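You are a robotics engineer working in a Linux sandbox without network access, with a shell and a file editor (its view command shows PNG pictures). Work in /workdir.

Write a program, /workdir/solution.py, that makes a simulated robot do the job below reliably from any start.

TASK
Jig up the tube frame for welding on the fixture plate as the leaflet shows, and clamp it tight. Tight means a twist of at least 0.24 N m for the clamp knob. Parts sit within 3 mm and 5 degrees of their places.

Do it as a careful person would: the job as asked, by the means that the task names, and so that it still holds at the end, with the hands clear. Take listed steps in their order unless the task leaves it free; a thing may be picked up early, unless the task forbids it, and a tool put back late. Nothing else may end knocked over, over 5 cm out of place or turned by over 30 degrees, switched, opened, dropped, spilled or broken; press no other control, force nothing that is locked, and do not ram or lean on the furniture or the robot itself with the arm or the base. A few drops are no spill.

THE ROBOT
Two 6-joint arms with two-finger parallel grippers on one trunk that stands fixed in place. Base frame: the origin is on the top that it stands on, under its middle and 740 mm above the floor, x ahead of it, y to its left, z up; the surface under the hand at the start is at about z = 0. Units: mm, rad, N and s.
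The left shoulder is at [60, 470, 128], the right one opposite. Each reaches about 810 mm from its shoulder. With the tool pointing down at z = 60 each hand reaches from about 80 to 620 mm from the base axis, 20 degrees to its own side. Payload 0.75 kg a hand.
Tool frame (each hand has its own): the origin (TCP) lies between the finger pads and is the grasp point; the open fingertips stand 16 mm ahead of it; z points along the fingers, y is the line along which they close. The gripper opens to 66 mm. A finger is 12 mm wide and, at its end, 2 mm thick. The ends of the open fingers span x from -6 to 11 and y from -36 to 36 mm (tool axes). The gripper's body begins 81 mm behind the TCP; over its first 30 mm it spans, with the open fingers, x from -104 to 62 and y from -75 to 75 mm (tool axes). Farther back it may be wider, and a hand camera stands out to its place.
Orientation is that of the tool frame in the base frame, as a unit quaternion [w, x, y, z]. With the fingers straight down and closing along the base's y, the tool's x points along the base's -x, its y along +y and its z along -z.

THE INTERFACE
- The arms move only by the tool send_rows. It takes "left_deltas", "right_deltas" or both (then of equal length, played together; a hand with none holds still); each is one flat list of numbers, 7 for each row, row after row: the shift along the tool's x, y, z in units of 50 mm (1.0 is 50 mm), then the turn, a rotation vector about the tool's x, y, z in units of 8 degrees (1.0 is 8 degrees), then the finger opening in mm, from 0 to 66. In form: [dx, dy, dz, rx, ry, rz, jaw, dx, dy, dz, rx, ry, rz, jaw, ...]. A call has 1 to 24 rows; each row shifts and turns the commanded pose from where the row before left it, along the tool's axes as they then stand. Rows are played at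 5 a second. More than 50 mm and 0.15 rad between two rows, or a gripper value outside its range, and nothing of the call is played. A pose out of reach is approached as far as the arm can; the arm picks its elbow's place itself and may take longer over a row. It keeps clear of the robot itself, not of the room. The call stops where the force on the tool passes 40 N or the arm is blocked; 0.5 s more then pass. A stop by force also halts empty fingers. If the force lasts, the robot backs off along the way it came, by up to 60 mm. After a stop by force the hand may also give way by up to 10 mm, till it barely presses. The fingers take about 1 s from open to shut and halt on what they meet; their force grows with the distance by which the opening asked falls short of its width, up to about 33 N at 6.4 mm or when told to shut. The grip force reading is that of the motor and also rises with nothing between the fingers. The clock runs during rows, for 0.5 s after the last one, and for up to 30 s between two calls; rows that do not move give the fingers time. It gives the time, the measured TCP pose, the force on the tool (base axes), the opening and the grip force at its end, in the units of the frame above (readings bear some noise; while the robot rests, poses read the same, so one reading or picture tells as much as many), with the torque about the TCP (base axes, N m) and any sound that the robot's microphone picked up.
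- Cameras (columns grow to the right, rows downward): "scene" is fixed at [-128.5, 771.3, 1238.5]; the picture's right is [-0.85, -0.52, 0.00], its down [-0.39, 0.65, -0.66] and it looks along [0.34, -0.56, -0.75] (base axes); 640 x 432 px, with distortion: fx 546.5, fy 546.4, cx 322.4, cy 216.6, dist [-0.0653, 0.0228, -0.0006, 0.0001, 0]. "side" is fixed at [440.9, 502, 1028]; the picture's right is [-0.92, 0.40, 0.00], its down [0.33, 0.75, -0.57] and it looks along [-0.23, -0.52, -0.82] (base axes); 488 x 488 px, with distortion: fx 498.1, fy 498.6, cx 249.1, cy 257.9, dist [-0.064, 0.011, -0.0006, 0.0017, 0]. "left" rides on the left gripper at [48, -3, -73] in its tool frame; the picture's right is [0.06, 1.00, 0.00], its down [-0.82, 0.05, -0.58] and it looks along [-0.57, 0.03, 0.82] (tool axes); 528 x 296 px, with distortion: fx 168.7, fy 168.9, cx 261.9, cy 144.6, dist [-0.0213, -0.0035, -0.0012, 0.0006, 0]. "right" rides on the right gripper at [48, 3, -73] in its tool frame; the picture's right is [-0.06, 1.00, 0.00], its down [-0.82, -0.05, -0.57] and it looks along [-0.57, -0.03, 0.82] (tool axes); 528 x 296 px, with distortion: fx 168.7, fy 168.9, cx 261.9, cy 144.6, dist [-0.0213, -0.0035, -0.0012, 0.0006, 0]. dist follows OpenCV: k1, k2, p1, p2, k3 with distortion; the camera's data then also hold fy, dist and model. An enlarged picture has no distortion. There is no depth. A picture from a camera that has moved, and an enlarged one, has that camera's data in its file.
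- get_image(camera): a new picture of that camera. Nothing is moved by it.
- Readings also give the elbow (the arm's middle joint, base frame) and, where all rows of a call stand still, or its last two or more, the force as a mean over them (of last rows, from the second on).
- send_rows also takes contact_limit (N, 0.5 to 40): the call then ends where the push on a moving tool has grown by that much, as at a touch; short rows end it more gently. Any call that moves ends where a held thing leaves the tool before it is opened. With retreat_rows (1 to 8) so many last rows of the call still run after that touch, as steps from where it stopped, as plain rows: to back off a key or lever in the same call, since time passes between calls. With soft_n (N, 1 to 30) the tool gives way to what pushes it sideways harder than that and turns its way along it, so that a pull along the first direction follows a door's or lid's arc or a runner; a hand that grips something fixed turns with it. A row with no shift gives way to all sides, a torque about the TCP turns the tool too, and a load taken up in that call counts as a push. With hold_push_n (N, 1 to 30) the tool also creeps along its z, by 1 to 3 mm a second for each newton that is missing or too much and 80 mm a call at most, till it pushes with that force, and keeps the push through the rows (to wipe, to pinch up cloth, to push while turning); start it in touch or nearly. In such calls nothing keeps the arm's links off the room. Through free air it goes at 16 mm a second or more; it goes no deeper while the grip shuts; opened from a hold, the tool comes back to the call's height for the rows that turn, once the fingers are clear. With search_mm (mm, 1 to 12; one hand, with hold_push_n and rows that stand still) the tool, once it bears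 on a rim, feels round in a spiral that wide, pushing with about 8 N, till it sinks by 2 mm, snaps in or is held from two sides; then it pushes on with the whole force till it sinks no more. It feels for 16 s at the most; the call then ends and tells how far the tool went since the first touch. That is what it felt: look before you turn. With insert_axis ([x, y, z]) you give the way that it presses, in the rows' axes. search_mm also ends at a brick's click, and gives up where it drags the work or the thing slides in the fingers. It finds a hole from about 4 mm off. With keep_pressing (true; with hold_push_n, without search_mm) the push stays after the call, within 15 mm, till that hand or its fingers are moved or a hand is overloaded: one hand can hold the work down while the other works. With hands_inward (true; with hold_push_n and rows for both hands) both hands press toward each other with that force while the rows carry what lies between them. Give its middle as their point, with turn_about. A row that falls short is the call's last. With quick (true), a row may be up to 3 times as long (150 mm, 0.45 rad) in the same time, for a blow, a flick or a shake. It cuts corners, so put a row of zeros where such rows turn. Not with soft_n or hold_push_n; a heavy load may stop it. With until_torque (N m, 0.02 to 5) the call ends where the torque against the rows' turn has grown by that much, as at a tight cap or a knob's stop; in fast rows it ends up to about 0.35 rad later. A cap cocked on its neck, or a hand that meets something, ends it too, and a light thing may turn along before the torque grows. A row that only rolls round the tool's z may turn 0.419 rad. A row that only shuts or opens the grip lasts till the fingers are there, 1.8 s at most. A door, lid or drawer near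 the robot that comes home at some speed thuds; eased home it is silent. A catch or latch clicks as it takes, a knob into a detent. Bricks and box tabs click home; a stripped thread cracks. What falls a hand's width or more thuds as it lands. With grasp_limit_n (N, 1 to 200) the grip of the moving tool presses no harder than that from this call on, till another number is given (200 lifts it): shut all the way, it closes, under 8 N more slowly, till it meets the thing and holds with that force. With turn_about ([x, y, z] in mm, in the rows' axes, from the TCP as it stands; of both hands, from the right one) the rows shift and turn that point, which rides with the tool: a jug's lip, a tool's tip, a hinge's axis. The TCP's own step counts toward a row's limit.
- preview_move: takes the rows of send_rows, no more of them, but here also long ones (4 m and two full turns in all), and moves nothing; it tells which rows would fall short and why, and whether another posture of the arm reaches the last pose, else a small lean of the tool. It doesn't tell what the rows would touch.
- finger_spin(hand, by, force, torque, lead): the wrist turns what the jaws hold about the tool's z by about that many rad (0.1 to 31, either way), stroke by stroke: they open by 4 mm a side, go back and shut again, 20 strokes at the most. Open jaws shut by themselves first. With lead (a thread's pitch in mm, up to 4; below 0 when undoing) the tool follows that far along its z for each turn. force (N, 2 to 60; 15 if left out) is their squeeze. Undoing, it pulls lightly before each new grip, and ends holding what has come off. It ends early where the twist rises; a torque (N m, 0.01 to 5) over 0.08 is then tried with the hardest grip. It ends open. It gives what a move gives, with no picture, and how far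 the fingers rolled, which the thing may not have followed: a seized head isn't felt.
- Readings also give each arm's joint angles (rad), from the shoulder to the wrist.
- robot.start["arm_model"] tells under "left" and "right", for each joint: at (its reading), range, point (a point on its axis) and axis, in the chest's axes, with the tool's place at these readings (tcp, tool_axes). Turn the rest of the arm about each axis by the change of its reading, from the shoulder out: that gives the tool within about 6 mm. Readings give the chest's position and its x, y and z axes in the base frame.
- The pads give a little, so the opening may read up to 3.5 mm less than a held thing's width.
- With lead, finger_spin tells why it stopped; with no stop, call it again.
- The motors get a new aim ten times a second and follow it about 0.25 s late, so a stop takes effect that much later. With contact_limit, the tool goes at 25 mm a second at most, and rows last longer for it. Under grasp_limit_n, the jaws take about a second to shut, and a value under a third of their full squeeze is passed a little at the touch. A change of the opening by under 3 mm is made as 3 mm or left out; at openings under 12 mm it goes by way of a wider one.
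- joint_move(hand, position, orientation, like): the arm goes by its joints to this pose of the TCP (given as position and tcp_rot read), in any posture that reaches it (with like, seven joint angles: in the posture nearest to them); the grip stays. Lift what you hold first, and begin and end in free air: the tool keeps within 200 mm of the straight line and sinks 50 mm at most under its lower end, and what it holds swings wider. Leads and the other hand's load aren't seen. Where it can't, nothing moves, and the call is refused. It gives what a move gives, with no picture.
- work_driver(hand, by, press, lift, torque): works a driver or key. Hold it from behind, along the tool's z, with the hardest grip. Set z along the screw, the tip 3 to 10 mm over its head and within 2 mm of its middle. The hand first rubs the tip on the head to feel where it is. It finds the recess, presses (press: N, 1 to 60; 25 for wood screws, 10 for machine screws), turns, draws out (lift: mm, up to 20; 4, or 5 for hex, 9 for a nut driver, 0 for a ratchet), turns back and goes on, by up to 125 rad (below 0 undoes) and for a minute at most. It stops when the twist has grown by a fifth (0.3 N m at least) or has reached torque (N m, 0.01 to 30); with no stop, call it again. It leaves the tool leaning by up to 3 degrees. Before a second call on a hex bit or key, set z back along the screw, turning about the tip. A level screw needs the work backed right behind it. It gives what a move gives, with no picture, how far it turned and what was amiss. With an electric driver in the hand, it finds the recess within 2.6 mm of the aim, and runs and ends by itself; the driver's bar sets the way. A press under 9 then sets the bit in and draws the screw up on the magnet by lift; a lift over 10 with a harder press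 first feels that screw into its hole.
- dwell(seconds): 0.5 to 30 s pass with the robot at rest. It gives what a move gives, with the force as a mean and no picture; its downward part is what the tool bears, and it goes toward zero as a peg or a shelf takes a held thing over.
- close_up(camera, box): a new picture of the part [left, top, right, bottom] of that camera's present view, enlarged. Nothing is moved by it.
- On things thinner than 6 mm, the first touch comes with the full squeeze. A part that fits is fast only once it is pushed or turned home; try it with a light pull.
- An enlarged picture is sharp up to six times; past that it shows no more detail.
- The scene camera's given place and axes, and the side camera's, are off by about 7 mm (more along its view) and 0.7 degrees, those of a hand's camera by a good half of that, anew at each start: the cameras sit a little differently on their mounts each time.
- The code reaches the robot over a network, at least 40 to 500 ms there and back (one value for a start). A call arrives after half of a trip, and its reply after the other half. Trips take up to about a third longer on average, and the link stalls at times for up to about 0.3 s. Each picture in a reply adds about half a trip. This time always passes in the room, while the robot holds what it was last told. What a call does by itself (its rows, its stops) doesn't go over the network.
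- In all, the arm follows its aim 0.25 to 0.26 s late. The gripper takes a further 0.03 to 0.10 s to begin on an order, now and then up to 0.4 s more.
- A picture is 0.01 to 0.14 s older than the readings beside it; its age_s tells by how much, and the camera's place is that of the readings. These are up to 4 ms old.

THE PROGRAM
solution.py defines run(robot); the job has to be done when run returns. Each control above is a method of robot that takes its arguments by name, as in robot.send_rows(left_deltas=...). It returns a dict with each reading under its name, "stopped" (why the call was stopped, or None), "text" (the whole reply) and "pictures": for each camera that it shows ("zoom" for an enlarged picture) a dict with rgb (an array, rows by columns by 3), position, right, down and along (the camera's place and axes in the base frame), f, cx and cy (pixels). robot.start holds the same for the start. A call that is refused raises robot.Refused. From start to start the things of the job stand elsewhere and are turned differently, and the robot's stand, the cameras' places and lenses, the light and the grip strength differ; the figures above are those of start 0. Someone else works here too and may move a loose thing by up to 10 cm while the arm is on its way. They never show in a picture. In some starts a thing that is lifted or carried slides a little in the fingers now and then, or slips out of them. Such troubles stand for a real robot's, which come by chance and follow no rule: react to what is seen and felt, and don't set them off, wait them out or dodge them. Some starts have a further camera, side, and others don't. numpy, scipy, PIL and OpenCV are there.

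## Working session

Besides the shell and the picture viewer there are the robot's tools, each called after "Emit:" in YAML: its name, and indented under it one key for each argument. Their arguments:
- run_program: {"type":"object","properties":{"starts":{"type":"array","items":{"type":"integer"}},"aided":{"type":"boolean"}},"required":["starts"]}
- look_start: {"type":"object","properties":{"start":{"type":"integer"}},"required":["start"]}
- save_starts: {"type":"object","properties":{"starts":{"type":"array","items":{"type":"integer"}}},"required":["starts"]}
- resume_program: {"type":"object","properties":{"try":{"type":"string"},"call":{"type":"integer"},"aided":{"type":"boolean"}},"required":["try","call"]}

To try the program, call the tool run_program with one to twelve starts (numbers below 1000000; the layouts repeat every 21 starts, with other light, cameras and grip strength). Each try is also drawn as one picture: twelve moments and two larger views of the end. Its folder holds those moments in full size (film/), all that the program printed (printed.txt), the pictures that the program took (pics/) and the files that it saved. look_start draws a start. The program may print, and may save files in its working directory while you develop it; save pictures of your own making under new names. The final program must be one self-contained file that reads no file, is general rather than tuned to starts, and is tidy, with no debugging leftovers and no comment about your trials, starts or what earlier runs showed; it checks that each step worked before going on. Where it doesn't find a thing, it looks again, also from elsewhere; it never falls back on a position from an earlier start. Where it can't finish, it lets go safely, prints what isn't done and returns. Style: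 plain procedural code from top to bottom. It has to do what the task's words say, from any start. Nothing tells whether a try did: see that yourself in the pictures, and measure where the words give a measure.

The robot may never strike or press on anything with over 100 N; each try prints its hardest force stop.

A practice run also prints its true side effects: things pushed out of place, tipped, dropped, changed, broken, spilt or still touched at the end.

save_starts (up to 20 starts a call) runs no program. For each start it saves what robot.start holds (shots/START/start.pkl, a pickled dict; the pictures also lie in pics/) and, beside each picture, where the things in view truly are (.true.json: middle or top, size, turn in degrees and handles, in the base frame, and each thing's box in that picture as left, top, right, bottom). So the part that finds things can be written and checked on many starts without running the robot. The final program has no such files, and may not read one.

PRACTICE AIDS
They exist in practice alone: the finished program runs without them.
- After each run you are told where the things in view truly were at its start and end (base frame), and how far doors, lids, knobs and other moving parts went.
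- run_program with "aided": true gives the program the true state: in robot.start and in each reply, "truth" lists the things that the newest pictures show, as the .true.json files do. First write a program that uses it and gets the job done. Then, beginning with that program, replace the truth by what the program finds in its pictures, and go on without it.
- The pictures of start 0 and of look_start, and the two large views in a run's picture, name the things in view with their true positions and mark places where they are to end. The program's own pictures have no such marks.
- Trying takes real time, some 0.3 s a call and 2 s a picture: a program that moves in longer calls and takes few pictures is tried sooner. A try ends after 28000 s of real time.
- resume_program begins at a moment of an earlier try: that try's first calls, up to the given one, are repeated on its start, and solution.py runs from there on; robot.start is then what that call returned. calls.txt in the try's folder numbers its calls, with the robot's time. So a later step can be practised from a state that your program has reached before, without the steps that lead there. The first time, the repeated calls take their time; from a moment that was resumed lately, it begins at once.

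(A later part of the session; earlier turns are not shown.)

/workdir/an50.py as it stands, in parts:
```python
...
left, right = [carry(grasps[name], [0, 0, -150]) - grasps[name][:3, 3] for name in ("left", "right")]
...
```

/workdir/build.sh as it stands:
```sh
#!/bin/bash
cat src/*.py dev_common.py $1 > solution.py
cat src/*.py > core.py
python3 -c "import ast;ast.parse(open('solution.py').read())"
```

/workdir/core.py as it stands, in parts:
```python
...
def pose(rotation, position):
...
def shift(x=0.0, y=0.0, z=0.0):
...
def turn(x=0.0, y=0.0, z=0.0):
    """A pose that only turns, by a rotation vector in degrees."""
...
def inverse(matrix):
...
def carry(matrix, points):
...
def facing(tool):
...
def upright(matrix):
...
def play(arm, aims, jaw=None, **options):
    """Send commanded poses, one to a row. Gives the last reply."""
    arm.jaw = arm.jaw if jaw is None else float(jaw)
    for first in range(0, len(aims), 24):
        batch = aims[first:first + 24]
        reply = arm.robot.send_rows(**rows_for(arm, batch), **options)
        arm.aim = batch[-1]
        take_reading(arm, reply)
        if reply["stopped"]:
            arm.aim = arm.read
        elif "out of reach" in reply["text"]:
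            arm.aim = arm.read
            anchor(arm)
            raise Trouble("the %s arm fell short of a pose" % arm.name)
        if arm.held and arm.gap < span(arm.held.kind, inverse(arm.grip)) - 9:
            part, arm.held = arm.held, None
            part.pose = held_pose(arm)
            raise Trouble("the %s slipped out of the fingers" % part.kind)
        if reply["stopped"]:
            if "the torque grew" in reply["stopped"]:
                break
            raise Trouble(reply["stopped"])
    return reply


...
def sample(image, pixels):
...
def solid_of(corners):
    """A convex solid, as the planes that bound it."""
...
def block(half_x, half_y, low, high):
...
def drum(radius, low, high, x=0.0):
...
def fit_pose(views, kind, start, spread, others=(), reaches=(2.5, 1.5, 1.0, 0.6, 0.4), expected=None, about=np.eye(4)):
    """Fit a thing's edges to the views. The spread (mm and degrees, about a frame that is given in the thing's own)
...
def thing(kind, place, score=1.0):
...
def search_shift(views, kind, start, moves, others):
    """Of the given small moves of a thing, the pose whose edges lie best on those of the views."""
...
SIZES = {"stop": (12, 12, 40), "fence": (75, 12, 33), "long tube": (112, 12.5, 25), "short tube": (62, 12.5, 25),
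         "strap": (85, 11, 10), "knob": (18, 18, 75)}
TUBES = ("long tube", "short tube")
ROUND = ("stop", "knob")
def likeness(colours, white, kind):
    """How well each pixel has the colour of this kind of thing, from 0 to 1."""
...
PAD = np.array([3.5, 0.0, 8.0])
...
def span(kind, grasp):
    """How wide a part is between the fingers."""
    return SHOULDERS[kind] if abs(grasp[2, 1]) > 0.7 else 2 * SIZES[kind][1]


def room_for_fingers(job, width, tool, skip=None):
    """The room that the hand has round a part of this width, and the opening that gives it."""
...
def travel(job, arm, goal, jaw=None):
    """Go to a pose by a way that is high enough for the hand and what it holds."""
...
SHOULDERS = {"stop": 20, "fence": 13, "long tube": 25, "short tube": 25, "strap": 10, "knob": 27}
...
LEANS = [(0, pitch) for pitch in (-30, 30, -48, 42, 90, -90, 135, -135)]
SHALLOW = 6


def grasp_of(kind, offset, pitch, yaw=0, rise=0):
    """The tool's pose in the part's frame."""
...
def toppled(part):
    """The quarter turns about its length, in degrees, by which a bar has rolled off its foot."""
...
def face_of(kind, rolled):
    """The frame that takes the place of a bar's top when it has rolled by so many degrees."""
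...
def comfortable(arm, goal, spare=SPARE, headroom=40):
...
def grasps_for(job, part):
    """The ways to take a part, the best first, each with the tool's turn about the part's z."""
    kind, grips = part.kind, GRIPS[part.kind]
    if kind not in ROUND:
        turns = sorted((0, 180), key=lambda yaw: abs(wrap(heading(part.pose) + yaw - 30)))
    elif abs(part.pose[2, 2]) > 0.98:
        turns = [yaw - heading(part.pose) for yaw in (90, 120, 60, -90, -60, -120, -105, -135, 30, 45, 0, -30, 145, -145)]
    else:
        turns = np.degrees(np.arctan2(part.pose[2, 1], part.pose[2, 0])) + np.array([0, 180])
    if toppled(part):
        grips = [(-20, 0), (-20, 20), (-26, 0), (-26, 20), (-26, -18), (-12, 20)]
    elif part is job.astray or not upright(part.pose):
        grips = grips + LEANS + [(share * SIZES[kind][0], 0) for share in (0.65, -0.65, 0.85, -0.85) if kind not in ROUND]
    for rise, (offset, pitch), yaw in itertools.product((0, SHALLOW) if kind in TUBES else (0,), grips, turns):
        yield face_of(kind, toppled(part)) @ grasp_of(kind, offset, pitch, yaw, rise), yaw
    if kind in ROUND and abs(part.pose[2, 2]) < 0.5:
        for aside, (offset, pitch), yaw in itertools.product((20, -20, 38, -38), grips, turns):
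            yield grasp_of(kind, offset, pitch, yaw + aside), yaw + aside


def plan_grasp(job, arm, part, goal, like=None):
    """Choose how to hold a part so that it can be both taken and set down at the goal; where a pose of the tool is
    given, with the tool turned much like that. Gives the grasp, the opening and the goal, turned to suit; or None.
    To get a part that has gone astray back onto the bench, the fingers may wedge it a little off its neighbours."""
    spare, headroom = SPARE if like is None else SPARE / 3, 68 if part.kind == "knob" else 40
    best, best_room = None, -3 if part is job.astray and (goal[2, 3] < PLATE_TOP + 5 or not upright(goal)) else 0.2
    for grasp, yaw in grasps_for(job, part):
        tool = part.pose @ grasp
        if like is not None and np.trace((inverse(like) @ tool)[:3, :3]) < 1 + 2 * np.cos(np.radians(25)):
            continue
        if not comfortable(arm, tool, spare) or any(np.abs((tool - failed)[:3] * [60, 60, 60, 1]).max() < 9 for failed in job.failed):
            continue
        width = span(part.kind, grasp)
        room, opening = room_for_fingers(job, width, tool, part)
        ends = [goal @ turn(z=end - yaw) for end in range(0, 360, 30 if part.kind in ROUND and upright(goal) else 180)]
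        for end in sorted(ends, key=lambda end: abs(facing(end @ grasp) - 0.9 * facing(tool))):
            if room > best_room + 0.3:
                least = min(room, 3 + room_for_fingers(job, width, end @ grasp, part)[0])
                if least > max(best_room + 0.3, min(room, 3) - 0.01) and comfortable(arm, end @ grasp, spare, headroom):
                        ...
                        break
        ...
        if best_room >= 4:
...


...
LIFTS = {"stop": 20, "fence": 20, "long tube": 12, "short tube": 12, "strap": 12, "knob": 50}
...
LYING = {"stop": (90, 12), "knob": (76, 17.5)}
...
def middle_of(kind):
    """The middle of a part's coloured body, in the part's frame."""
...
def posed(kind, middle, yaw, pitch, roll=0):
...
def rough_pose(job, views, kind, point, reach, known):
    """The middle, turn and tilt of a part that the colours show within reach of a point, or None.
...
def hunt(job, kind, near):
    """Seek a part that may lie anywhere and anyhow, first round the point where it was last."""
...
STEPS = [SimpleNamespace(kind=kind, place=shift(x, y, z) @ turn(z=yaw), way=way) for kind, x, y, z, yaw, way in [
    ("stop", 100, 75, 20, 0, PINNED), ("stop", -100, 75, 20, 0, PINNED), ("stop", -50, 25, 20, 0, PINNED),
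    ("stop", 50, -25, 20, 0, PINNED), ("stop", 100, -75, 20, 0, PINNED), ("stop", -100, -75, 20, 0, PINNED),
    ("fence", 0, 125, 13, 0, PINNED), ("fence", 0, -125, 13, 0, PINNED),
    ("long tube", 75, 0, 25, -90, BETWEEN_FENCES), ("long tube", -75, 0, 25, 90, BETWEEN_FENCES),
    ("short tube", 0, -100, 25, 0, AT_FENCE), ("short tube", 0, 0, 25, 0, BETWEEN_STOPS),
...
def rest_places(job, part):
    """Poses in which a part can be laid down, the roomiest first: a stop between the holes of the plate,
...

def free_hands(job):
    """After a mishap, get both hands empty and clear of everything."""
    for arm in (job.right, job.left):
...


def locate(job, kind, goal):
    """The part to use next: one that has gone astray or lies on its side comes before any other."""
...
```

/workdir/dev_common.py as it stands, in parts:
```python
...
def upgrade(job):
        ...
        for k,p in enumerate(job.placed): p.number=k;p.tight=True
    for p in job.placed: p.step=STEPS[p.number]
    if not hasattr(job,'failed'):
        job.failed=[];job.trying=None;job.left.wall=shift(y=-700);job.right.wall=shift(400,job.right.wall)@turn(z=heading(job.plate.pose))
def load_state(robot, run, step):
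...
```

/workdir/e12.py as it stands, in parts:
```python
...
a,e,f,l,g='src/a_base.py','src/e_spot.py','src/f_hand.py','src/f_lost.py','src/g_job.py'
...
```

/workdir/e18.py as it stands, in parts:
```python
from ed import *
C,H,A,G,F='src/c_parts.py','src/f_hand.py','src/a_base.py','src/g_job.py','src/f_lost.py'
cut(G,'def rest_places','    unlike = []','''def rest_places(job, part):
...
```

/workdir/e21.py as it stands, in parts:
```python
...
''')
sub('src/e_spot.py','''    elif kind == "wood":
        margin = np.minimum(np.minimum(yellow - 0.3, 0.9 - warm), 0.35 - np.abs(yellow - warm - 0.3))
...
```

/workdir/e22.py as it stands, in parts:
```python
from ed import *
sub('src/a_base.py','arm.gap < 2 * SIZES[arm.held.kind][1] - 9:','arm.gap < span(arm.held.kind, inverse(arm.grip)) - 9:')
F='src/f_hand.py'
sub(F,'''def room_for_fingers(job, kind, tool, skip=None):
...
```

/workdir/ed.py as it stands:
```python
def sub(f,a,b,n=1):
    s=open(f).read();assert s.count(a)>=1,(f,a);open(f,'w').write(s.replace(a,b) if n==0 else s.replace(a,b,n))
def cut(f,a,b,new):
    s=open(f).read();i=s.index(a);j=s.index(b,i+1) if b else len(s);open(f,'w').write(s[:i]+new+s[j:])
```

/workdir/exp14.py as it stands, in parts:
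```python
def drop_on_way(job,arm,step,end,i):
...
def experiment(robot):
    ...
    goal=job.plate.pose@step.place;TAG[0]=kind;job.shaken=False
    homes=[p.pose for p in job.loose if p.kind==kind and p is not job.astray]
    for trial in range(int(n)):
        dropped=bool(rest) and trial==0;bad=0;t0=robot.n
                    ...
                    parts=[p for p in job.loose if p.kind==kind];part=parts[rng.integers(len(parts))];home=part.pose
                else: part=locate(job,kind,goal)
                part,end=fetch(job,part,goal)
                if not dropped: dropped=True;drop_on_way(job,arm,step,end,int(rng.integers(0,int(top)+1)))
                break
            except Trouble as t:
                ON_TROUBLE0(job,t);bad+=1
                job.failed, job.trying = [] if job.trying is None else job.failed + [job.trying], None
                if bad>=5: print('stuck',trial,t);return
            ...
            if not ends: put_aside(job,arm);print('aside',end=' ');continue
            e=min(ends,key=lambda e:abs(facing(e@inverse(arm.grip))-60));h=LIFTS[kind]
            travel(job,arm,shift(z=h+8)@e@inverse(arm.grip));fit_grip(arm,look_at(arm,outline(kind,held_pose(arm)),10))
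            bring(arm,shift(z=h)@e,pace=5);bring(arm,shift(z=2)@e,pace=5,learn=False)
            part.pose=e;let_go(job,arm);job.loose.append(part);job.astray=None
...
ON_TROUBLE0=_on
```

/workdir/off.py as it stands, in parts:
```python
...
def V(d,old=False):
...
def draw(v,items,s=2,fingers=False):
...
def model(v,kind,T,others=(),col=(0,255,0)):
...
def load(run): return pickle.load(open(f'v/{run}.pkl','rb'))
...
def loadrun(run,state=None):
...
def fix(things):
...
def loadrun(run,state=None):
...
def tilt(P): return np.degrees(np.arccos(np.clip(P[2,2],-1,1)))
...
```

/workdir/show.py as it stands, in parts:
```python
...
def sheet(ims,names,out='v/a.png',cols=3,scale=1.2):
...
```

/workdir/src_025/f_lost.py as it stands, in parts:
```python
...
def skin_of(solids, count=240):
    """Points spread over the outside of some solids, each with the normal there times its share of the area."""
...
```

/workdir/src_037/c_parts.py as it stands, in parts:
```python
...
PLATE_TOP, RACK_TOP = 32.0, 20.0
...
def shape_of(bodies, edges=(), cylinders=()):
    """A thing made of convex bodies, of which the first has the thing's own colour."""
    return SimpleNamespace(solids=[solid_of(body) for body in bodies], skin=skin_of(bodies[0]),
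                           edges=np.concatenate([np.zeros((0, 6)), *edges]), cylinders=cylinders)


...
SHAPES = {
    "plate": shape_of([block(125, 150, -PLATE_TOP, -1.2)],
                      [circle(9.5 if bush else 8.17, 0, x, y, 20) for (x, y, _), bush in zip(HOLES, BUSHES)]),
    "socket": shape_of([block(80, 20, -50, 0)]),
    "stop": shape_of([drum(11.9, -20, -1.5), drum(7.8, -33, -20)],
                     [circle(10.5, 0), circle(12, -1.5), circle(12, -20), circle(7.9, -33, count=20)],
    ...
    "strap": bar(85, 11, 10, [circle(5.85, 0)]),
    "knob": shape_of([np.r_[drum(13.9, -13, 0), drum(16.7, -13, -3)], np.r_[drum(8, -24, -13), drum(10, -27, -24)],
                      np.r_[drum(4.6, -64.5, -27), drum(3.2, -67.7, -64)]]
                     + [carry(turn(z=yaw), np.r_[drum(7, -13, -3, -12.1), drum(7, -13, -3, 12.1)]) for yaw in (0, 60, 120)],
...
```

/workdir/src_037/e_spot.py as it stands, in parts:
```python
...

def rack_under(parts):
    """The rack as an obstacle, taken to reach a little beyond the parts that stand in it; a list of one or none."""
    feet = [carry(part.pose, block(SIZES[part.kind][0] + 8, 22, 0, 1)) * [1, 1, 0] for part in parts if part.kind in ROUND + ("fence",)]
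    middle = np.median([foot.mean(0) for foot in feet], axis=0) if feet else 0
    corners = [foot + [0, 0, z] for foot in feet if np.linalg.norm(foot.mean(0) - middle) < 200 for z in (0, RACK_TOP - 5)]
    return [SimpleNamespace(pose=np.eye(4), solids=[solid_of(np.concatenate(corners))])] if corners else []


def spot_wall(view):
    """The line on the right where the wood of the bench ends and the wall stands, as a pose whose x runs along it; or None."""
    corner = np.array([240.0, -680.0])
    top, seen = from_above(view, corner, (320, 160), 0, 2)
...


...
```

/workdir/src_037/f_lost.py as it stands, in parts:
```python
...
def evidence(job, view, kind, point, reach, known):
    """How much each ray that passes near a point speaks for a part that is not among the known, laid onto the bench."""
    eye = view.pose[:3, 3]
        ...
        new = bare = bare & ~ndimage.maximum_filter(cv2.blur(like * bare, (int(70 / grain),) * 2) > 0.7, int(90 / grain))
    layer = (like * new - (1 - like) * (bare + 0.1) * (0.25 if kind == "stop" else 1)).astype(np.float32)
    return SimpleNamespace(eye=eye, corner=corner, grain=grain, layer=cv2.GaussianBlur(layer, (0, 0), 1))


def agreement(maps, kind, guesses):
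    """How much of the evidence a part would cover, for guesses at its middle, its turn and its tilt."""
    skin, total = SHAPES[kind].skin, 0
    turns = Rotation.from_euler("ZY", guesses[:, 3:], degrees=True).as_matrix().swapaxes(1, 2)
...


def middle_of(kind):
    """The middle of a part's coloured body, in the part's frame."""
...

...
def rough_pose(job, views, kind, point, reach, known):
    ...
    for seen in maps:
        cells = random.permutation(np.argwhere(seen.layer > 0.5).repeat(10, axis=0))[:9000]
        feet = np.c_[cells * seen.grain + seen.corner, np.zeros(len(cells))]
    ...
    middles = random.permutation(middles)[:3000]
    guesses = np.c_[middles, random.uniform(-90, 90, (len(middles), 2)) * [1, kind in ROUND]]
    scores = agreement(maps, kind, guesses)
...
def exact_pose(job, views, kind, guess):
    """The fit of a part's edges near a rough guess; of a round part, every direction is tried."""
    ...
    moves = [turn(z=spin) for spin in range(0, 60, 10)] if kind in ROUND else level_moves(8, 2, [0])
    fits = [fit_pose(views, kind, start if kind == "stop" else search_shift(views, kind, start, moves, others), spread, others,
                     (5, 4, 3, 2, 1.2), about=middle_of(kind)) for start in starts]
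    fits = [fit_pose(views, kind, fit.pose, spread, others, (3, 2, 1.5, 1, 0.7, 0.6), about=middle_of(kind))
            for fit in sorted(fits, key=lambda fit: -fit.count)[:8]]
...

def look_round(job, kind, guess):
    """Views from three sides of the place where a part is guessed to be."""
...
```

```bash
cd /workdir && cat > t.py <<'EOF'
from off import *
S=[s for s in pickle.load(open('v/pins.pkl','rb')) if s['kind']=='knob']
s=S[-1];views=[V(d) for d in s['views']];kind='knob';about=middle_of(kind);spread=np.array([4,4,4,10,10,5])
ims=[]
for yaw,pitch in ((0,98),(0,110),(0,120),(5,115)):
    st=posed(kind,s['mid'],yaw,pitch)
    st=search_shift(views,kind,st,[turn(z=spin) for spin in range(0, 60, 10)],())
    fit=fit_pose(views,kind,st,spread,(),(5,4,3,2,1.2),about=about)
    f2=fit_pose(views,kind,fit.pose,spread,(),(3, 2, 1.5, 1, 0.7, 0.6),about=about)
    print(yaw,pitch,fit.count,tilt(fit.pose),f2.count,f2.share,tilt(f2.pose),np.degrees(np.arctan2(*f2.pose[1::-1,2])),carry(f2.pose@about,[0,0,0]))
    if pitch==110:ims+=[draw(v,[model(v,kind,st,col=(255,0,0)),model(v,kind,f2.pose)],s=3)[::1] for v in views]
sheet(ims,['a']*3,cols=2,scale=.42)
EOF
python3 t.py
```

```text
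0 98 251 99.24903407187156 215 0.3577371048252912 100.52423568366302 0.19791567614390446 [ 342.85 -526.02   34.19]
0 110 225 111.4161227499588 185 0.3130287648054145 111.56494706544669 -0.19433640305845978 [ 343.95 -524.48   41.51]
0 120 233 120.70976761223962 171 0.29381443298969073 120.13031511525614 0.09422900062309725 [ 344.9  -524.63   36.15]
5 115 289 108.60075634351347 214 0.3560732113144759 107.66283200314217 6.470871589441726 [ 347.26 -523.51   38.51]
```

View /workdir/v/a.png

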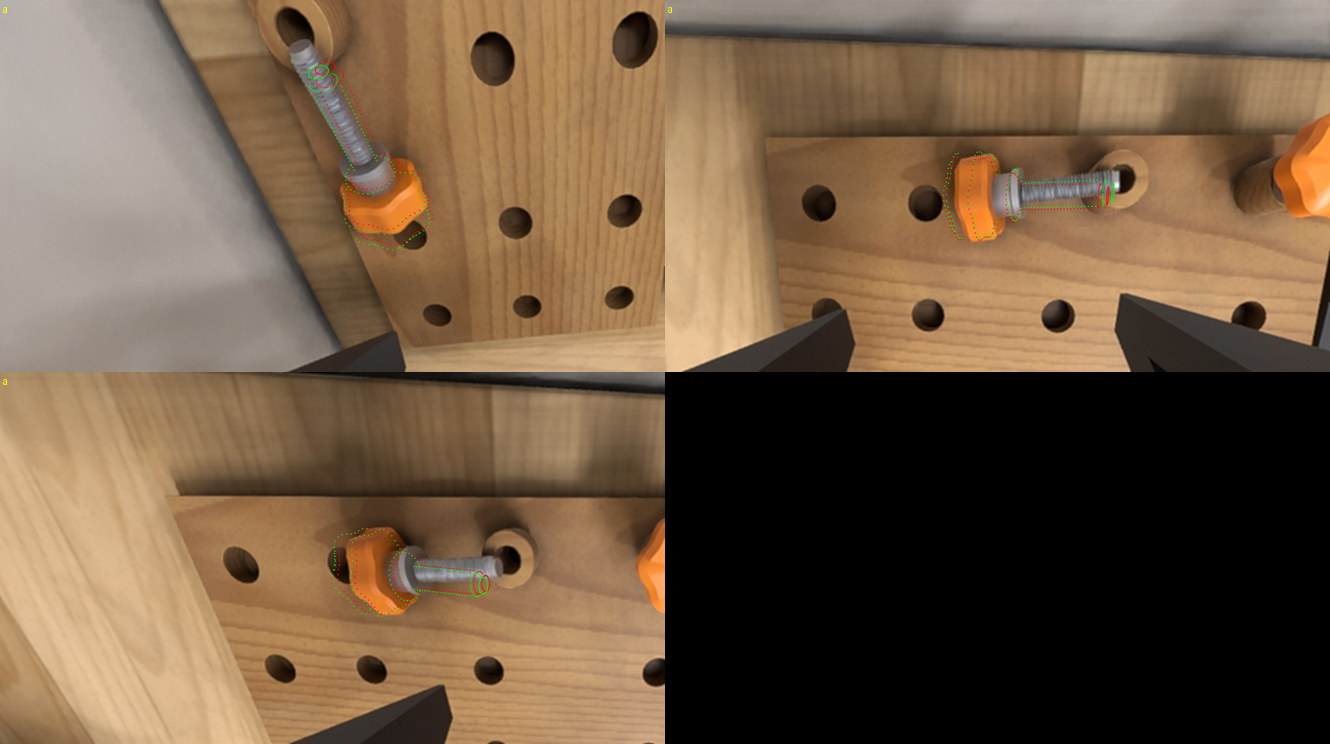

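```bash
cd /workdir && cat > t0.py <<'EOF'
from off import *
import glob
S=pickle.load(open('v/pins.pkl','rb'))
for s in S:
    job=pickle.load(open(sorted(glob.glob('runs/%s/state_*.pkl'%s['run']))[-1],'rb'))[0];fix([job.plate])
    if not isinstance(job.right.wall,np.ndarray): job.right.wall=shift(y=-600)
    s['guess']=rough_pose(job,[V(d) for d in s['views']],s['kind'],s['mid'],30,[])
    if s['kind'] in ROUND: print(s['run'],s['i'],s['kind'],s['guess'],s['mid'])
pickle.dump(S,open('v/pins.pkl','wb'))
EOF
python3 t0.py
```

```text
026_start3 218 knob [209.72  35.1   19.61 174.35 101.35] [210.6  37.3  18.4]
026_start8 155 knob [ 211.71 -536.56   68.84   96.5    19.91] [ 211.7 -538.5   67.5]
026_start8 162 knob [ 211.54 -536.17   69.52   98.6    21.89] [ 211.6 -538.5   67.3]
028_start15 176 knob [414.74  29.51  18.36   7.12 -69.12] [415.   30.6  17.2]
028_start15 202 knob [411.26  33.15  17.59   3.43 -70.41] [411.1  33.   18.9]
028_start15 240 knob [411.27  33.04  17.99   5.62 -69.9 ] [411.1  33.9  17.2]
030_start14 7 stop [ 366.02 -303.56   57.12  -21.72   18.85] [ 366.4 -303.7   55.9]
030_start14 26 stop [ 397.3  -239.14   45.68   73.65   85.19] [ 397.5 -240.    43.9]
030_start14 37 stop [ 247.19 -175.37   42.29   97.54   -2.62] [ 247.2 -175.2   41.9]
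030_start14 45 stop [ 345.61 -327.64   44.2    23.99  108.55] [ 344.7 -328.1   42.7]
030_start14 52 stop [ 345.56 -328.17   43.52   14.7    10.42] [ 344.8 -328.2   42.9]
030_start14 84 stop [ 397.78 -220.14   38.82  -59.18 -112.57] [ 397.9 -223.4   34.2]
032_start14 3 stop [ 395.62 -222.79   38.39   61.76 -120.84] [ 396.7 -222.2   41.8]
032_start14 13 stop [ 395.29 -222.89   37.83   50.3  -109.31] [ 396.5 -222.2   41.5]
033_start14 3 stop [ 395.5  -223.47   38.9    59.75 -111.3 ] [ 396.7 -222.2   42.1]
033_start14 10 stop [ 321.87 -106.32   44.77 -123.39 -123.17] [ 320.2 -104.9   44.1]
033_start14 25 stop [ 261.32 -339.3    58.82  -83.57  130.87] [ 261.2 -339.5   56. ]
035_start8 211 knob [ 313.09 -137.24   85.     52.25  180.05] [ 311.9 -135.9   90.1]
035_start8 269 knob [ 217.94 -585.03   24.81  -40.11   80.69] [ 221.6 -584.5   18.7]
035_start8 303 knob [ 216.65 -587.54   17.82  -43.56 -108.02] [ 216.  -585.2   18.6]
035_start8 340 knob [ 217.74 -586.31   19.13  141.66  -78.17] [ 216.5 -584.5   18.8]
036_start10 43 stop [ 361.06 -436.77   35.07  -16.68   90.8 ] [ 359.7 -436.7   33. ]
036_start10 51 stop [ 355.71 -437.95   36.3    -9.44  105.37] [ 354.6 -439.4   32.5]
036_start10 58 stop [264.32 -88.55  46.2   16.59 -53.34] [264.8 -88.2  43.1]
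036_start10 224 knob [ 207.73   28.09   19.77   -0.68 -105.94] [208.7  31.2  19.4]
036_start12 147 knob [ 203.16   16.97   19.52   -3.42 -107.62] [204.5  17.9  18.5]
041_start19 7 knob [ 341.07 -522.14   47.14   18.27 -113.43] [ 344.8 -524.2   36.6]
```

```bash
cd /workdir && cat > t.py <<'EOF'
from off import *
import multiprocessing as mp
cv2.setNumThreads(1)
S=[s for s in pickle.load(open('v/pins.pkl','rb')) if s['kind']==sys.argv[1]]
job=SimpleNamespace(loose=[],placed=[])
def plain(view,kind):
    image=np.dstack([likeness(view.image,view.white,k) for k in (kind,'short tube')]+[np.full(view.image.shape[:2],0.3)]).astype(np.float32)
    return SimpleNamespace(**{**vars(view),'image':cv2.GaussianBlur(image,(0,0),2)})
def new(job,views,kind,guess):
    middle,about=guess[:3],middle_of(kind);masks=[plain(v,kind) for v in views]
    starts = [posed(kind, middle + [0, 0, up], 0, pitch) for pitch in (0, 180) for up in (0, -6, 6, 12)]
    starts += [posed(kind, middle, yaw, pitch) for pitch in (25, 52, LYING[kind][0], 100, 125, 150) for yaw in range(0, 360, 20)]
    spread = np.array([4, 4, 4, 10, 10, 5])*2
    spins=[turn(z=spin) for spin in range(0, 60, 5)]
    fits=[fit_pose(masks,kind,s,spread,(),(12,9,6,4,3,2),about=about) for s in starts]
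    fits=[fit_pose(views, kind, search_shift(views,kind,fit.pose,spins,()), spread/2, (), (3, 2, 1.5, 1, 0.7, 0.6), about=about) for fit in sorted(fits, key=lambda fit: -fit.count)[:16]]
    return max(fits,key=lambda fit:fit.count)
def one(s):
    views=[V(d) for d in s['views']];g=s['guess'];o='%s %d was %.2f %d |'%(s['run'],s['i'],s['share'],s['n'])
    for f in (new,):
        t=time.time();fit=f(job,views,s['kind'],g);o+=' %.2f %d tilt %.0f yaw %.0f %s t%.0f |'%(fit.share,fit.count,tilt(fit.pose),np.degrees(np.arctan2(*fit.pose[1::-1,2])),carry(fit.pose@middle_of(s['kind']),[0,0,0]).round(0),time.time()-t)
    return o,fit.pose
with mp.Pool(2) as p: R=p.map(one,S)
for o,_ in R: print(o)
pickle.dump([r[1] for r in R],open('v/r.pkl','wb'))
ims=[]
for s,r in list(zip(S,R))[-6:]:
    v=V(s['views'][0]);ims.append(draw(plain(v,s['kind']),[model(v,s['kind'],r[1])]))
sheet(ims,['a']*6,cols=3,scale=.42)
EOF
OMP_NUM_THREADS=1 OPENBLAS_NUM_THREADS=1 python3 t.py knob
```

```text
026_start3 218 was 0.65 344 | 0.64 331 tilt 77 yaw 4 [211.  37.  19.] t15 |
026_start8 155 was 0.51 262 | 0.41 206 tilt 9 yaw -161 [ 212. -538.   69.] t13 |
026_start8 162 was 0.44 231 | 0.40 194 tilt 7 yaw -18 [ 212. -538.   68.] t14 |
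028_start15 176 was 0.55 348 | 0.58 359 tilt 77 yaw -179 [415.  31.  17.] t12 |
028_start15 202 was 0.37 233 | 0.47 290 tilt 77 yaw 180 [411.  33.  17.] t11 |
028_start15 240 was 0.50 317 | 0.53 330 tilt 77 yaw 178 [411.  34.  17.] t12 |
035_start8 211 was 0.61 310 | 0.52 268 tilt 24 yaw 61 [ 312. -136.   90.] t11 |
035_start8 269 was 0.37 153 | 0.53 220 tilt 105 yaw -40 [ 215. -586.   16.] t10 |
035_start8 303 was 0.39 236 | 0.78 480 tilt 101 yaw -40 [ 215. -586.   17.] t14 |
035_start8 340 was 0.36 224 | 0.75 464 tilt 101 yaw -40 [ 215. -586.   17.] t15 |
036_start10 224 was 0.70 424 | 0.70 424 tilt 76 yaw 2 [209.  31.  19.] t13 |
036_start12 147 was 0.62 344 | 0.71 396 tilt 76 yaw -2 [205.  18.  18.] t12 |
041_start19 7 was 0.35 215 | 0.35 219 tilt 81 yaw 3 [ 345. -525.   39.] t11 |
```

View /workdir/v/a.png

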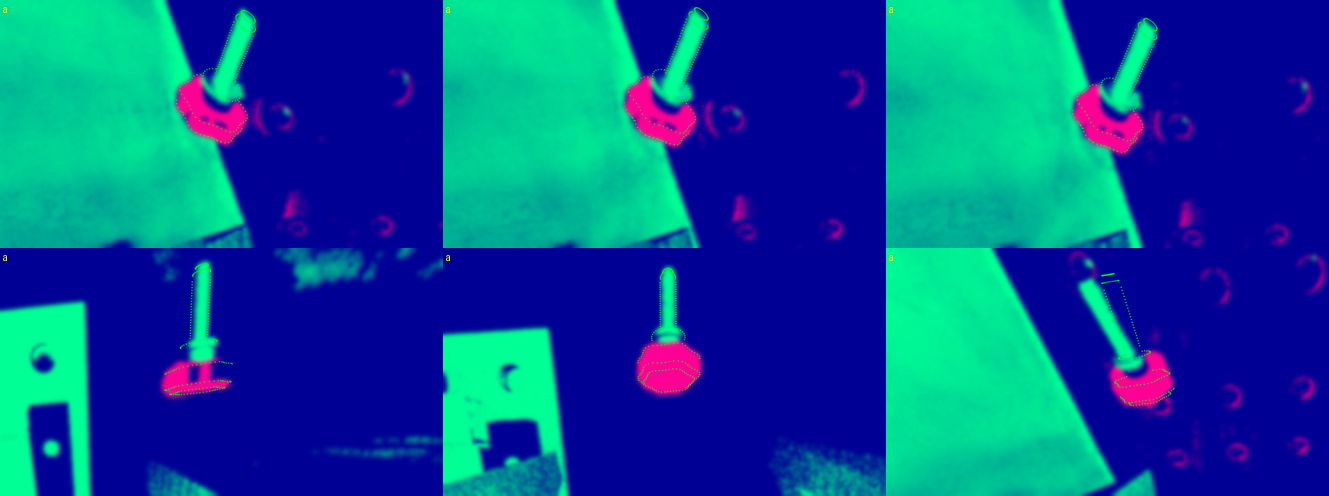

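```bash
cd /workdir && cat > t2.py <<'EOF'
import sys;sys.argv=['t','knob']
src=open('t.py').read().split('with mp.Pool')[0];exec(src)
s=S[-1];views=[V(d) for d in s['views']];about=middle_of('knob');spread=np.array([4,4,4,10,10,5])*2
print([v.pose[:3,3] for v in views],[v.focal[0] for v in views])
for sub in ((0,1),(0,2),(1,2),(0,1,2)):
    vs=[views[k] for k in sub];best=None
    for pitch in (95,105,115):
      for up in (0,-6,-12):
        st=posed('knob',s['guess'][:3]+[0,0,up],5,pitch)
        f=fit_pose([plain(v,'knob') for v in vs],'knob',st,spread,(),(12,9,6,4,3,2),about=about)
        g=fit_pose(vs,'knob',search_shift(vs,'knob',f.pose,[turn(z=spin) for spin in range(0,60,5)],()),spread/2,(),(3,2,1.5,1,.7,.6),about=about)
        if best is None or g.count>best[1].count: best=f,g
    f,g=best
    print(sub,'%.2f %d %.2f %d'%(f.share,f.count,g.share,g.count),tilt(g.pose),np.degrees(np.arctan2(*g.pose[1::-1,2])),carry(g.pose@about,[0,0,0]))
sheet([draw(v,[model(v,'knob',g.pose)],s=3) for v in views],['a']*3,cols=3,scale=.3)
EOF
python3 t2.py
```

```text
[array([ 256.07, -456.16,  236.78]), array([ 334.21, -492.93,  244.39]), array([ 249.71, -553.15,  242.29])] [np.float64(342.4), np.float64(331.9), np.float64(314.0)]
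(0, 1) 0.51 207 0.61 247 109.92809916076159 4.2384100912948055 [ 340.4  -525.69   35.97]
(0, 2) 0.44 176 0.71 288 106.45613099000745 5.877733519122008 [ 339.41 -524.63   38.94]
(1, 2) 0.51 203 0.59 234 108.7677162112984 5.9932287264687565 [ 340.55 -524.5    36.51]
(0, 1, 2) 0.50 302 0.52 313 108.21281508280741 6.240373166132355 [ 340.56 -524.37   36.39]
```

```bash
cd /workdir && cat > t2.py <<'EOF'
import sys;sys.argv=['t','knob']
src=open('t.py').read().split('with mp.Pool')[0];exec(src)
R=pickle.load(open('v/r.pkl','rb'));about=middle_of('knob');spread=np.array([4,4,4,10,10,5])
R[-1]=posed('knob',(340.56,-524.37,36.39),6.2,108.2)
def basin(a):
    name,blur,reaches,k=a;out=[]
    for j in (-1,-3,-5,-6,-7,0):
        s=S[j];T=R[j];rng=np.random.default_rng(0);ok=0
        ms=[plain(V(d),'knob') for d in s['views']]
        for m in ms: m.image=cv2.GaussianBlur(m.image,(0,0),blur) if blur else m.image
        for _ in range(12):
            st=shift(*rng.normal(0,1,3)*[2.5,2.5,5])@T@about@turn(*rng.uniform(-12,12,2))@turn(z=rng.uniform(0,60))@inverse(about)
            f=fit_pose(ms,'knob',st,spread*k,(),reaches,about=about)
            ok+=np.linalg.norm(carry(f.pose,[0,0,-60])-carry(T,[0,0,-60]))<3.5
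        out.append(int(ok))
    return name,out
with mp.Pool(2) as p:
    for r in p.map(basin,[('base',0,(12,9,6,4,3,2),2),('more',0,(16,14,12,10,8,6,4,3,2),2),('k1',0,(16,14,12,10,8,6,4,3,2),1),('k5',0,(16,14,12,10,8,6,4,3,2),5),('big',0,(24,20,16,12,9,6,4,3,2),2),('blur',2,(16,14,12,10,8,6,4,3,2),2)]): print(r)
EOF
OMP_NUM_THREADS=1 OPENBLAS_NUM_THREADS=1 python3 t2.py
```

```text
('base', [1, 9, 6, 5, 1, 4])
('more', [2, 12, 7, 2, 0, 9])
('k1', [1, 12, 7, 4, 2, 9])
('k5', [3, 12, 7, 3, 0, 8])
('big', [0, 12, 9, 5, 0, 12])
('blur', [0, 12, 7, 2, 0, 8])
```

```bash
cd /workdir && cp -r src src_040 && cat > e23.py <<'EOF'
from ed import *
f='src/f_lost.py'
sub(f,'''    """How much each ray that passes near a point speaks for a part that is not among the known, laid onto the bench."""''',
'''    """How much each ray that passes near a point speaks for a part that is not among the known, laid onto the bench:
    one layer for its coloured body and, of a knob, one for its steel shaft."""''')
sub(f,'''    layer = (like * new - (1 - like) * (bare + 0.1) * (0.25 if kind == "stop" else 1)).astype(np.float32)
    return SimpleNamespace(eye=eye, corner=corner, grain=grain, layer=cv2.GaussianBlur(layer, (0, 0), 1))
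''','''    layers = [like * new - (1 - like) * (bare + 0.1) * (0.25 if kind == "stop" else 1)]
    if kind == "knob":
        steel = likeness(top, view.white, "short tube")
        layers.append(0.6 * bare * (steel - cv2.blur(steel, (int(40 / grain),) * 2)))
    return SimpleNamespace(eye=eye, corner=corner, grain=grain,
                           layers=[cv2.GaussianBlur(layer.astype(np.float32), (0, 0), 1) for layer in layers])
''')
cut(f,'    skin, total = SHAPES[kind].skin, 0','def middle_of','''    turns, total = Rotation.from_euler("ZY", guesses[:, 3:], degrees=True).as_matrix().swapaxes(1, 2), 0
    for seen in maps:
        for skin, layer in zip(SHAPES[kind].skins, seen.layers):
            rays = (skin[:, :3] - middle_of(kind)[:3, 3]) @ turns + guesses[:, None, :3] - seen.eye
            stretch = -seen.eye[2] / rays[..., 2]
            areas = np.maximum(0, -(skin[:, 3:] @ turns * rays).sum(2)) / np.linalg.norm(rays, axis=2) * stretch ** 2
            cells = (seen.eye[:2] + rays[..., :2] * stretch[..., None] - seen.corner) / seen.grain
            total += (areas * sample(layer, cells[..., ::-1])).sum(1) / (np.linalg.norm(skin[:, 3:], axis=1).sum() / 4)
    return total / len(maps)


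''')
sub(f,'np.argwhere(seen.layer > 0.5)','np.argwhere(seen.layers[0] > 0.5)')
sub(f,'(len(middles), 2)) * [1, kind in ROUND]]','(len(middles), 2)) * [1, 2 * (kind in ROUND)]]')
sub(f,'''        starts += [posed(kind, middle, yaw, pitch) for pitch in (25''','''        starts += [posed(kind, middle + [0, 0, up], yaw, pitch) for up in (0, -3, 3)]
        starts += [posed(kind, middle, yaw, pitch) for pitch in (25''')
f='src/c_parts.py'
sub(f,'skin=skin_of(bodies[0]),','skins=[skin_of(body) for body in bodies[:2]],')
sub(f,'''np.r_[drum(8, -24, -13), drum(10, -27, -24)],
                      np.r_[drum(4.6, -64.5, -27), drum(3.2, -67.7, -64)]]''','''np.r_[drum(4.6, -64.5, -27), drum(3.2, -67.7, -64)],
                      np.r_[drum(8, -24, -13), drum(10, -27, -24)]]''')
EOF
python3 e23.py && ./build.sh exp14.py && cat > t.py <<'EOF'
from off import *
import multiprocessing as mp,glob
cv2.setNumThreads(1)
S=[s for s in pickle.load(open('v/pins.pkl','rb')) if s['kind']==sys.argv[1]]
def desc(kind,P): return 'tilt %.0f yaw %.0f %s'%(tilt(P),np.degrees(np.arctan2(*P[1::-1,2])),carry(P@middle_of(kind),[0,0,0]).round(0))
def one(s):
    job=pickle.load(open(sorted(glob.glob('runs/%s/state_*.pkl'%s['run']))[-1],'rb'))[0];fix([job.plate]);job.loose=job.placed=[]
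    if not isinstance(job.right.wall,np.ndarray): job.right.wall=shift(y=-600)
    kind=s['kind'];views=[V(d) for d in s['views']];t=time.time()
    g=rough_pose(job,views,kind,s['mid'],30,[]);fit=exact_pose(job,views,kind,g)
    return '%s %d was %.2f %d | rough %s | %.2f %d %s t%.0f'%(s['run'],s['i'],s['share'],s['n'],desc(kind,posed(kind,g[:3],*g[3:])),fit.share,fit.count,desc(kind,fit.pose),time.time()-t),fit.pose
with mp.Pool(2) as p: R=p.map(one,S)
for o,_ in R: print(o)
pickle.dump([r[1] for r in R],open('v/r.pkl','wb'))
EOF
OMP_NUM_THREADS=1 OPENBLAS_NUM_THREADS=1 python3 t.py knob
```

```text
026_start3 218 was 0.65 344 | rough tilt 78 yaw -1 [210.  36.  18.] | 0.68 355 tilt 76 yaw 3 [211.  37.  18.] t12
026_start8 155 was 0.51 262 | rough tilt 31 yaw 102 [ 212. -536.   70.] | 0.51 250 tilt 1 yaw -90 [ 212. -539.   67.] t15
026_start8 162 was 0.44 231 | rough tilt 152 yaw -76 [ 212. -538.   68.] | 0.54 257 tilt 1 yaw -169 [ 212. -538.   67.] t12
028_start15 176 was 0.55 348 | rough tilt 78 yaw -178 [415.  30.  15.] | 0.58 356 tilt 77 yaw -179 [415.  31.  17.] t11
028_start15 202 was 0.37 233 | rough tilt 75 yaw 180 [411.  33.  19.] | 0.55 343 tilt 76 yaw 179 [412.  34.  16.] t13
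028_start15 240 was 0.50 317 | rough tilt 75 yaw 180 [411.  34.  20.] | 0.53 329 tilt 77 yaw 178 [411.  34.  17.] t12
035_start8 211 was 0.61 310 | rough tilt 161 yaw -99 [ 313. -137.   85.] | 0.61 311 tilt 23 yaw 66 [ 312. -136.   90.] t12
035_start8 269 was 0.37 153 | rough tilt 86 yaw -34 [ 218. -583.   25.] | 0.48 193 tilt 94 yaw -39 [ 216. -585.   19.] t9
035_start8 303 was 0.39 236 | rough tilt 92 yaw -36 [ 218. -584.   24.] | 0.77 478 tilt 101 yaw -40 [ 215. -586.   17.] t14
035_start8 340 was 0.36 224 | rough tilt 93 yaw -37 [ 218. -586.   22.] | 0.75 464 tilt 101 yaw -40 [ 215. -586.   17.] t16
036_start10 224 was 0.70 424 | rough tilt 78 yaw -2 [209.  30.  18.] | 0.70 424 tilt 76 yaw 2 [209.  31.  19.] t10
036_start12 147 was 0.62 344 | rough tilt 74 yaw -2 [204.  18.  19.] | 0.69 387 tilt 76 yaw -2 [205.  18.  18.] t11
041_start19 7 was 0.35 215 | rough tilt 96 yaw 10 [ 342. -522.   46.] | 0.42 253 tilt 103 yaw 6 [ 341. -525.   38.] t10
```

```bash
cd /workdir && cat > e24.py <<'EOF'
from ed import *
f='src/f_lost.py'
sub(f,'for up in (0, -3, 3)]','for up in (0, -4, -8)]')
cut(f,'    fits = [fit_pose(views, kind, fit.pose, spread, others, (3, 2','def look_round','''    best = max((fit_pose(views, kind, fit.pose, spread, others, fine, about=about)
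                for fit in sorted(fits, key=lambda fit: -fit.count)[:8]), key=lambda fit: fit.count)
    for jolt in np.random.default_rng(0).normal(0, 0.4, (40, 6)) * spread:
        start = best.pose @ about @ shift(*jolt[:3]) @ turn(*jolt[3:]) @ inverse(about)
        best = max(best, fit_pose(views, kind, start, spread, others, fine, about=about), key=lambda fit: fit.count)
    return best


''')
sub(f,'''(5, 4, 3, 2, 1.2), about=middle_of(kind)) for start in starts]''','''coarse, about=about) for start in starts]''')
sub(f,'''    fits = [fit_pose(views, kind, start if''','''    about, coarse, fine = middle_of(kind), (5, 4, 3, 2, 1.2), (3, 2, 1.5, 1, 0.7, 0.6)
    fits = [fit_pose(views, kind, start if''')
EOF
python3 e24.py && ./build.sh exp14.py; export OMP_NUM_THREADS=1 OPENBLAS_NUM_THREADS=1; python3 t.py knob | sed 's/rough.*\] |//'; python3 t.py stop | sed 's/rough.*\] |//'
```

```text
026_start3 218 was 0.65 344 |  0.69 360 tilt 76 yaw 3 [211.  37.  18.] t14
026_start8 155 was 0.51 262 |  0.53 259 tilt 1 yaw -49 [ 212. -539.   67.] t13
026_start8 162 was 0.44 231 |  0.54 257 tilt 1 yaw -169 [ 212. -538.   67.] t18
028_start15 176 was 0.55 348 |  0.58 359 tilt 77 yaw -179 [415.  31.  17.] t13
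028_start15 202 was 0.37 233 |  0.57 351 tilt 76 yaw 179 [412.  35.  15.] t13
028_start15 240 was 0.50 317 |  0.57 353 tilt 76 yaw 179 [411.  34.  17.] t14
035_start8 211 was 0.61 310 |  0.61 314 tilt 23 yaw 66 [ 312. -136.   90.] t14
035_start8 269 was 0.37 153 |  0.69 285 tilt 100 yaw -40 [ 216. -586.   16.] t9
035_start8 303 was 0.39 236 |  0.78 479 tilt 101 yaw -40 [ 215. -586.   17.] t14
035_start8 340 was 0.36 224 |  0.76 472 tilt 101 yaw -40 [ 215. -586.   17.] t13
036_start10 224 was 0.70 424 |  0.70 428 tilt 76 yaw 2 [209.  31.  19.] t13
036_start12 147 was 0.62 344 |  0.72 400 tilt 76 yaw -2 [204.  18.  18.] t13
041_start19 7 was 0.35 215 |  0.41 249 tilt 97 yaw 9 [ 342. -522.   46.] t12
030_start14 7 was 0.86 279 |  0.86 280 tilt 0 yaw -114 [ 366. -304.   56.] t7
030_start14 26 was 0.77 292 |  0.80 302 tilt 90 yaw 69 [ 397. -240.   44.] t7
030_start14 37 was 0.72 232 |  0.72 235 tilt 0 yaw -117 [ 247. -175.   42.] t7
030_start14 45 was 0.85 312 |  0.85 314 tilt 81 yaw -155 [ 345. -328.   43.] t9
030_start14 52 was 0.82 298 |  0.83 301 tilt 81 yaw -155 [ 345. -328.   43.] t7
030_start14 84 was 0.41 135 |  0.80 240 tilt 180 yaw 67 [ 397. -222.   42.] t6
032_start14 3 was 0.84 257 |  0.84 257 tilt 180 yaw 66 [ 397. -222.   42.] t9
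032_start14 13 was 0.78 236 |  0.79 239 tilt 180 yaw 39 [ 397. -222.   41.] t6
033_start14 3 was 0.80 246 |  0.81 248 tilt 179 yaw 65 [ 397. -222.   42.] t7
033_start14 10 was 0.75 271 |  0.75 272 tilt 90 yaw 0 [ 320. -105.   44.] t7
033_start14 25 was 0.86 273 |  0.84 271 tilt 0 yaw 70 [ 261. -339.   56.] t7
036_start10 43 was 0.65 244 |  0.71 264 tilt 88 yaw 164 [ 360. -437.   33.] t7
036_start10 51 was 0.79 298 |  0.79 298 tilt 90 yaw 171 [ 355. -439.   33.] t7
036_start10 58 was 0.71 257 |  0.74 266 tilt 90 yaw -89 [265. -88.  43.] t8
```

```bash
cd /workdir && python3 - <<'EOF'
from ed import *
f='src/f_lost.py'
sub(f,'[posed(kind, middle + [0, 0, up], yaw, pitch) for up in (0, -4, -8)]','[posed(kind, middle + [0, 0, up], yaw, pitch + more) for up in (0, -4, -8, -12) for more in (-12, -6, 0, 6, 12)]')
EOF
./build.sh exp14.py; export OMP_NUM_THREADS=1 OPENBLAS_NUM_THREADS=1; python3 t.py knob | sed 's/rough.*\] |//' | tail -6
```

```text
035_start8 269 was 0.37 153 |  0.69 286 tilt 100 yaw -40 [ 216. -586.   16.] t15
035_start8 303 was 0.39 236 |  0.78 481 tilt 101 yaw -40 [ 215. -586.   17.] t17
035_start8 340 was 0.36 224 |  0.76 472 tilt 101 yaw -40 [ 215. -586.   17.] t14
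036_start10 224 was 0.70 424 |  0.69 425 tilt 76 yaw 2 [209.  31.  19.] t16
036_start12 147 was 0.62 344 |  0.72 402 tilt 76 yaw -2 [204.  18.  18.] t14
041_start19 7 was 0.35 215 |  0.56 337 tilt 107 yaw 6 [ 340. -525.   38.] t13
```

```bash
cd /workdir && cat > e25.py <<'EOF'
from ed import *
f='src/f_hand.py'
sub(f,'''    return SHOULDERS[kind] if abs(grasp[2, 1]) > 0.7 else 2 * SIZES[kind][1]
''','''    if kind == "knob" and carry(grasp, PAD)[2] < -SHOULDERS[kind]:
        return SHAFT
    return SHOULDERS[kind] if abs(grasp[2, 1]) > 0.7 else 2 * SIZES[kind][1]
''')
sub(f,'''SHALLOW = 6
''','''SHALLOW = 6
# How thick a knob's shaft is, how far under the head it is taken, and with which pitches.
SHAFT, DOWN_THE_SHAFT, ON_THE_SHAFT = 9.7, 40, (90, -90, 110, -110, 75, -75, 130, -130)
''')
cut(f,'    for rise, (offset, pitch), yaw in itertools.product((0, SHALLOW)','def plan_grasp','''    grips = [(*grip, rise) for rise in ((0, SHALLOW) if kind in TUBES else (0,)) for grip in grips]
    if kind == "knob" and not upright(part.pose):
        grips += [(0, pitch, -DOWN_THE_SHAFT) for pitch in ON_THE_SHAFT]
    asides = (0, 20, -20, 38, -38) if kind in ROUND and abs(part.pose[2, 2]) < 0.8 else (0,)
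    for aside, (offset, pitch, rise), yaw in itertools.product(asides, grips, turns):
        yield face_of(kind, toppled(part)) @ grasp_of(kind, offset, pitch, yaw + aside, rise), yaw + aside


''')
sub('src/a_base.py','''        if arm.held and arm.gap < span(arm.held.kind, inverse(arm.grip)) - 9:''','''        if arm.held and arm.gap < 0.65 * span(arm.held.kind, inverse(arm.grip)) - 1.5:''')
f='exp14.py'
cut(f,'            e=min(ends','        except Trouble as t:\n            print(\'back\'','''            e=min(ends,key=lambda e:abs(facing(e@inverse(arm.grip))-60));h=LIFTS[kind]
            travel(job,arm,shift(*rng.normal(0,2,2),h)@e@inverse(arm.grip));again=end
''')
sub(f,'''                free_hands(job)
                if not dropped and''','''                if arm.held and not dropped: dropped=True;drop_on_way(job,arm,step,again,int(rng.integers(0,int(top)+1)))
                free_hands(job)
                if not dropped and''')
sub(f,"                else: part=locate(job,kind,goal)\n","                else: part=hunt(job,kind,last)\n")
sub(f,"                ON_TROUBLE0(job,t);bad+=1\n","                ON_TROUBLE0(job,t);bad+=1;last=job.astray.pose[:3,3] if job.astray else last\n")
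sub(f,"    homes=[p.pose for p in job.loose if p.kind==kind and p is not job.astray]\n","    last=job.astray.pose[:3,3] if job.astray else None\n")
EOF
python3 e25.py && ./build.sh exp14.py && cat > t3.py <<'EOF'
from off import *
import core
core.DEBUG=lambda *a:None
core.clear_of_body=lambda arm,goal,spare:True
def options(job,part):
    n=[]
    for g,yaw in grasps_for(job,part):
        tool=part.pose@g
        if comfortable(job.right,tool):
            r,o=room_for_fingers(job,span(part.kind,g),tool,part)
            if r>-3: n.append('%s%d/%d/%.0f'%('S' if span(part.kind,g)<10 else 'H',np.degrees(np.arccos(-g[2,2])),facing(tool),r))
    return n
for run,st,P in (('041_start19',50,posed('knob',(340,-525,38),6,107)),('035_start8',None,posed('knob',(215,-586,17),-40,101))):
    D,L,job=loadrun(run,st);job.loose=[p for p in job.loose if p is not job.astray];part=job.astray=thing('knob',P);job.failed=[]
    if not isinstance(job.right.wall,np.ndarray): job.right.wall=shift(y=job.right.wall)
    print(run,job.right.wall[:2,3],options(job,part))
    t=time.time();print(plan_grasp(job,job.right,part,job.plate.pose@STEPS[15].place) is not None,[plan_grasp(job,job.right,part,p) is not None for p in rest_places(job,part)[:6]],time.time()-t)
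EOF
python3 t3.py
```

```text
041_start19 [ 400.   -605.25] ['H48/5/3', 'H48/5/3', 'H90/6/-0', 'S75/5/-2', 'H90/6/4', 'S90/6/4', 'S110/12/4', 'S75/0/4', 'H90/5/2', 'S90/5/4', 'S110/18/4', 'S75/-4/4']
True [False, True, False, True, False, True] 2.278432846069336
035_start8 [ 400. -600.] ['S90/140/-0']
False [False, False, True, False, False, False] 2.5211522579193115
```

```bash
cd /workdir && cat > e26.py <<'EOF'
from ed import *
f='src/e_spot.py'
cut(f,'def rack_under','def spot_wall','''def rack_under(parts):
    """The rack as an obstacle, taken to reach a little beyond the parts that stand in it, and the sleeves of its knobs."""
    feet = [carry(part.pose, block(SIZES[part.kind][0] + 8, 22, 0, 1)) * [1, 1, 0]
            for part in parts if part.kind in ROUND + ("fence",)]
    middle = np.median([foot.mean(0) for foot in feet], axis=0) if feet else 0
    corners = [foot + [0, 0, z] for foot in feet if np.linalg.norm(foot.mean(0) - middle) < 200 for z in (0, RACK_TOP - 5)]
    board = [SimpleNamespace(pose=np.eye(4), solids=[solid_of(np.concatenate(corners))])] if corners else []
    return board + [thing("sleeve", part.pose) for part in parts if part.kind == "knob"]


''')
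sub('src/c_parts.py','''    "stop": shape_of''','''    "sleeve": shape_of([drum(10, -60, -30)]),
    "stop": shape_of''')
sub('dev_common.py','''    for p in job.placed: p.step=STEPS[p.number]
''','''    for p in job.placed: p.step=STEPS[p.number]
    if len(job.fixed)==2: job.fixed+=[thing('sleeve',p.pose) for p in job.loose if p.kind=='knob' and upright(p.pose)]
''')
EOF
python3 e26.py; echo "037_start19 15 15 7 2 2" > resume.txt; ./build.sh exp14.py
```

```text
(no output)
```

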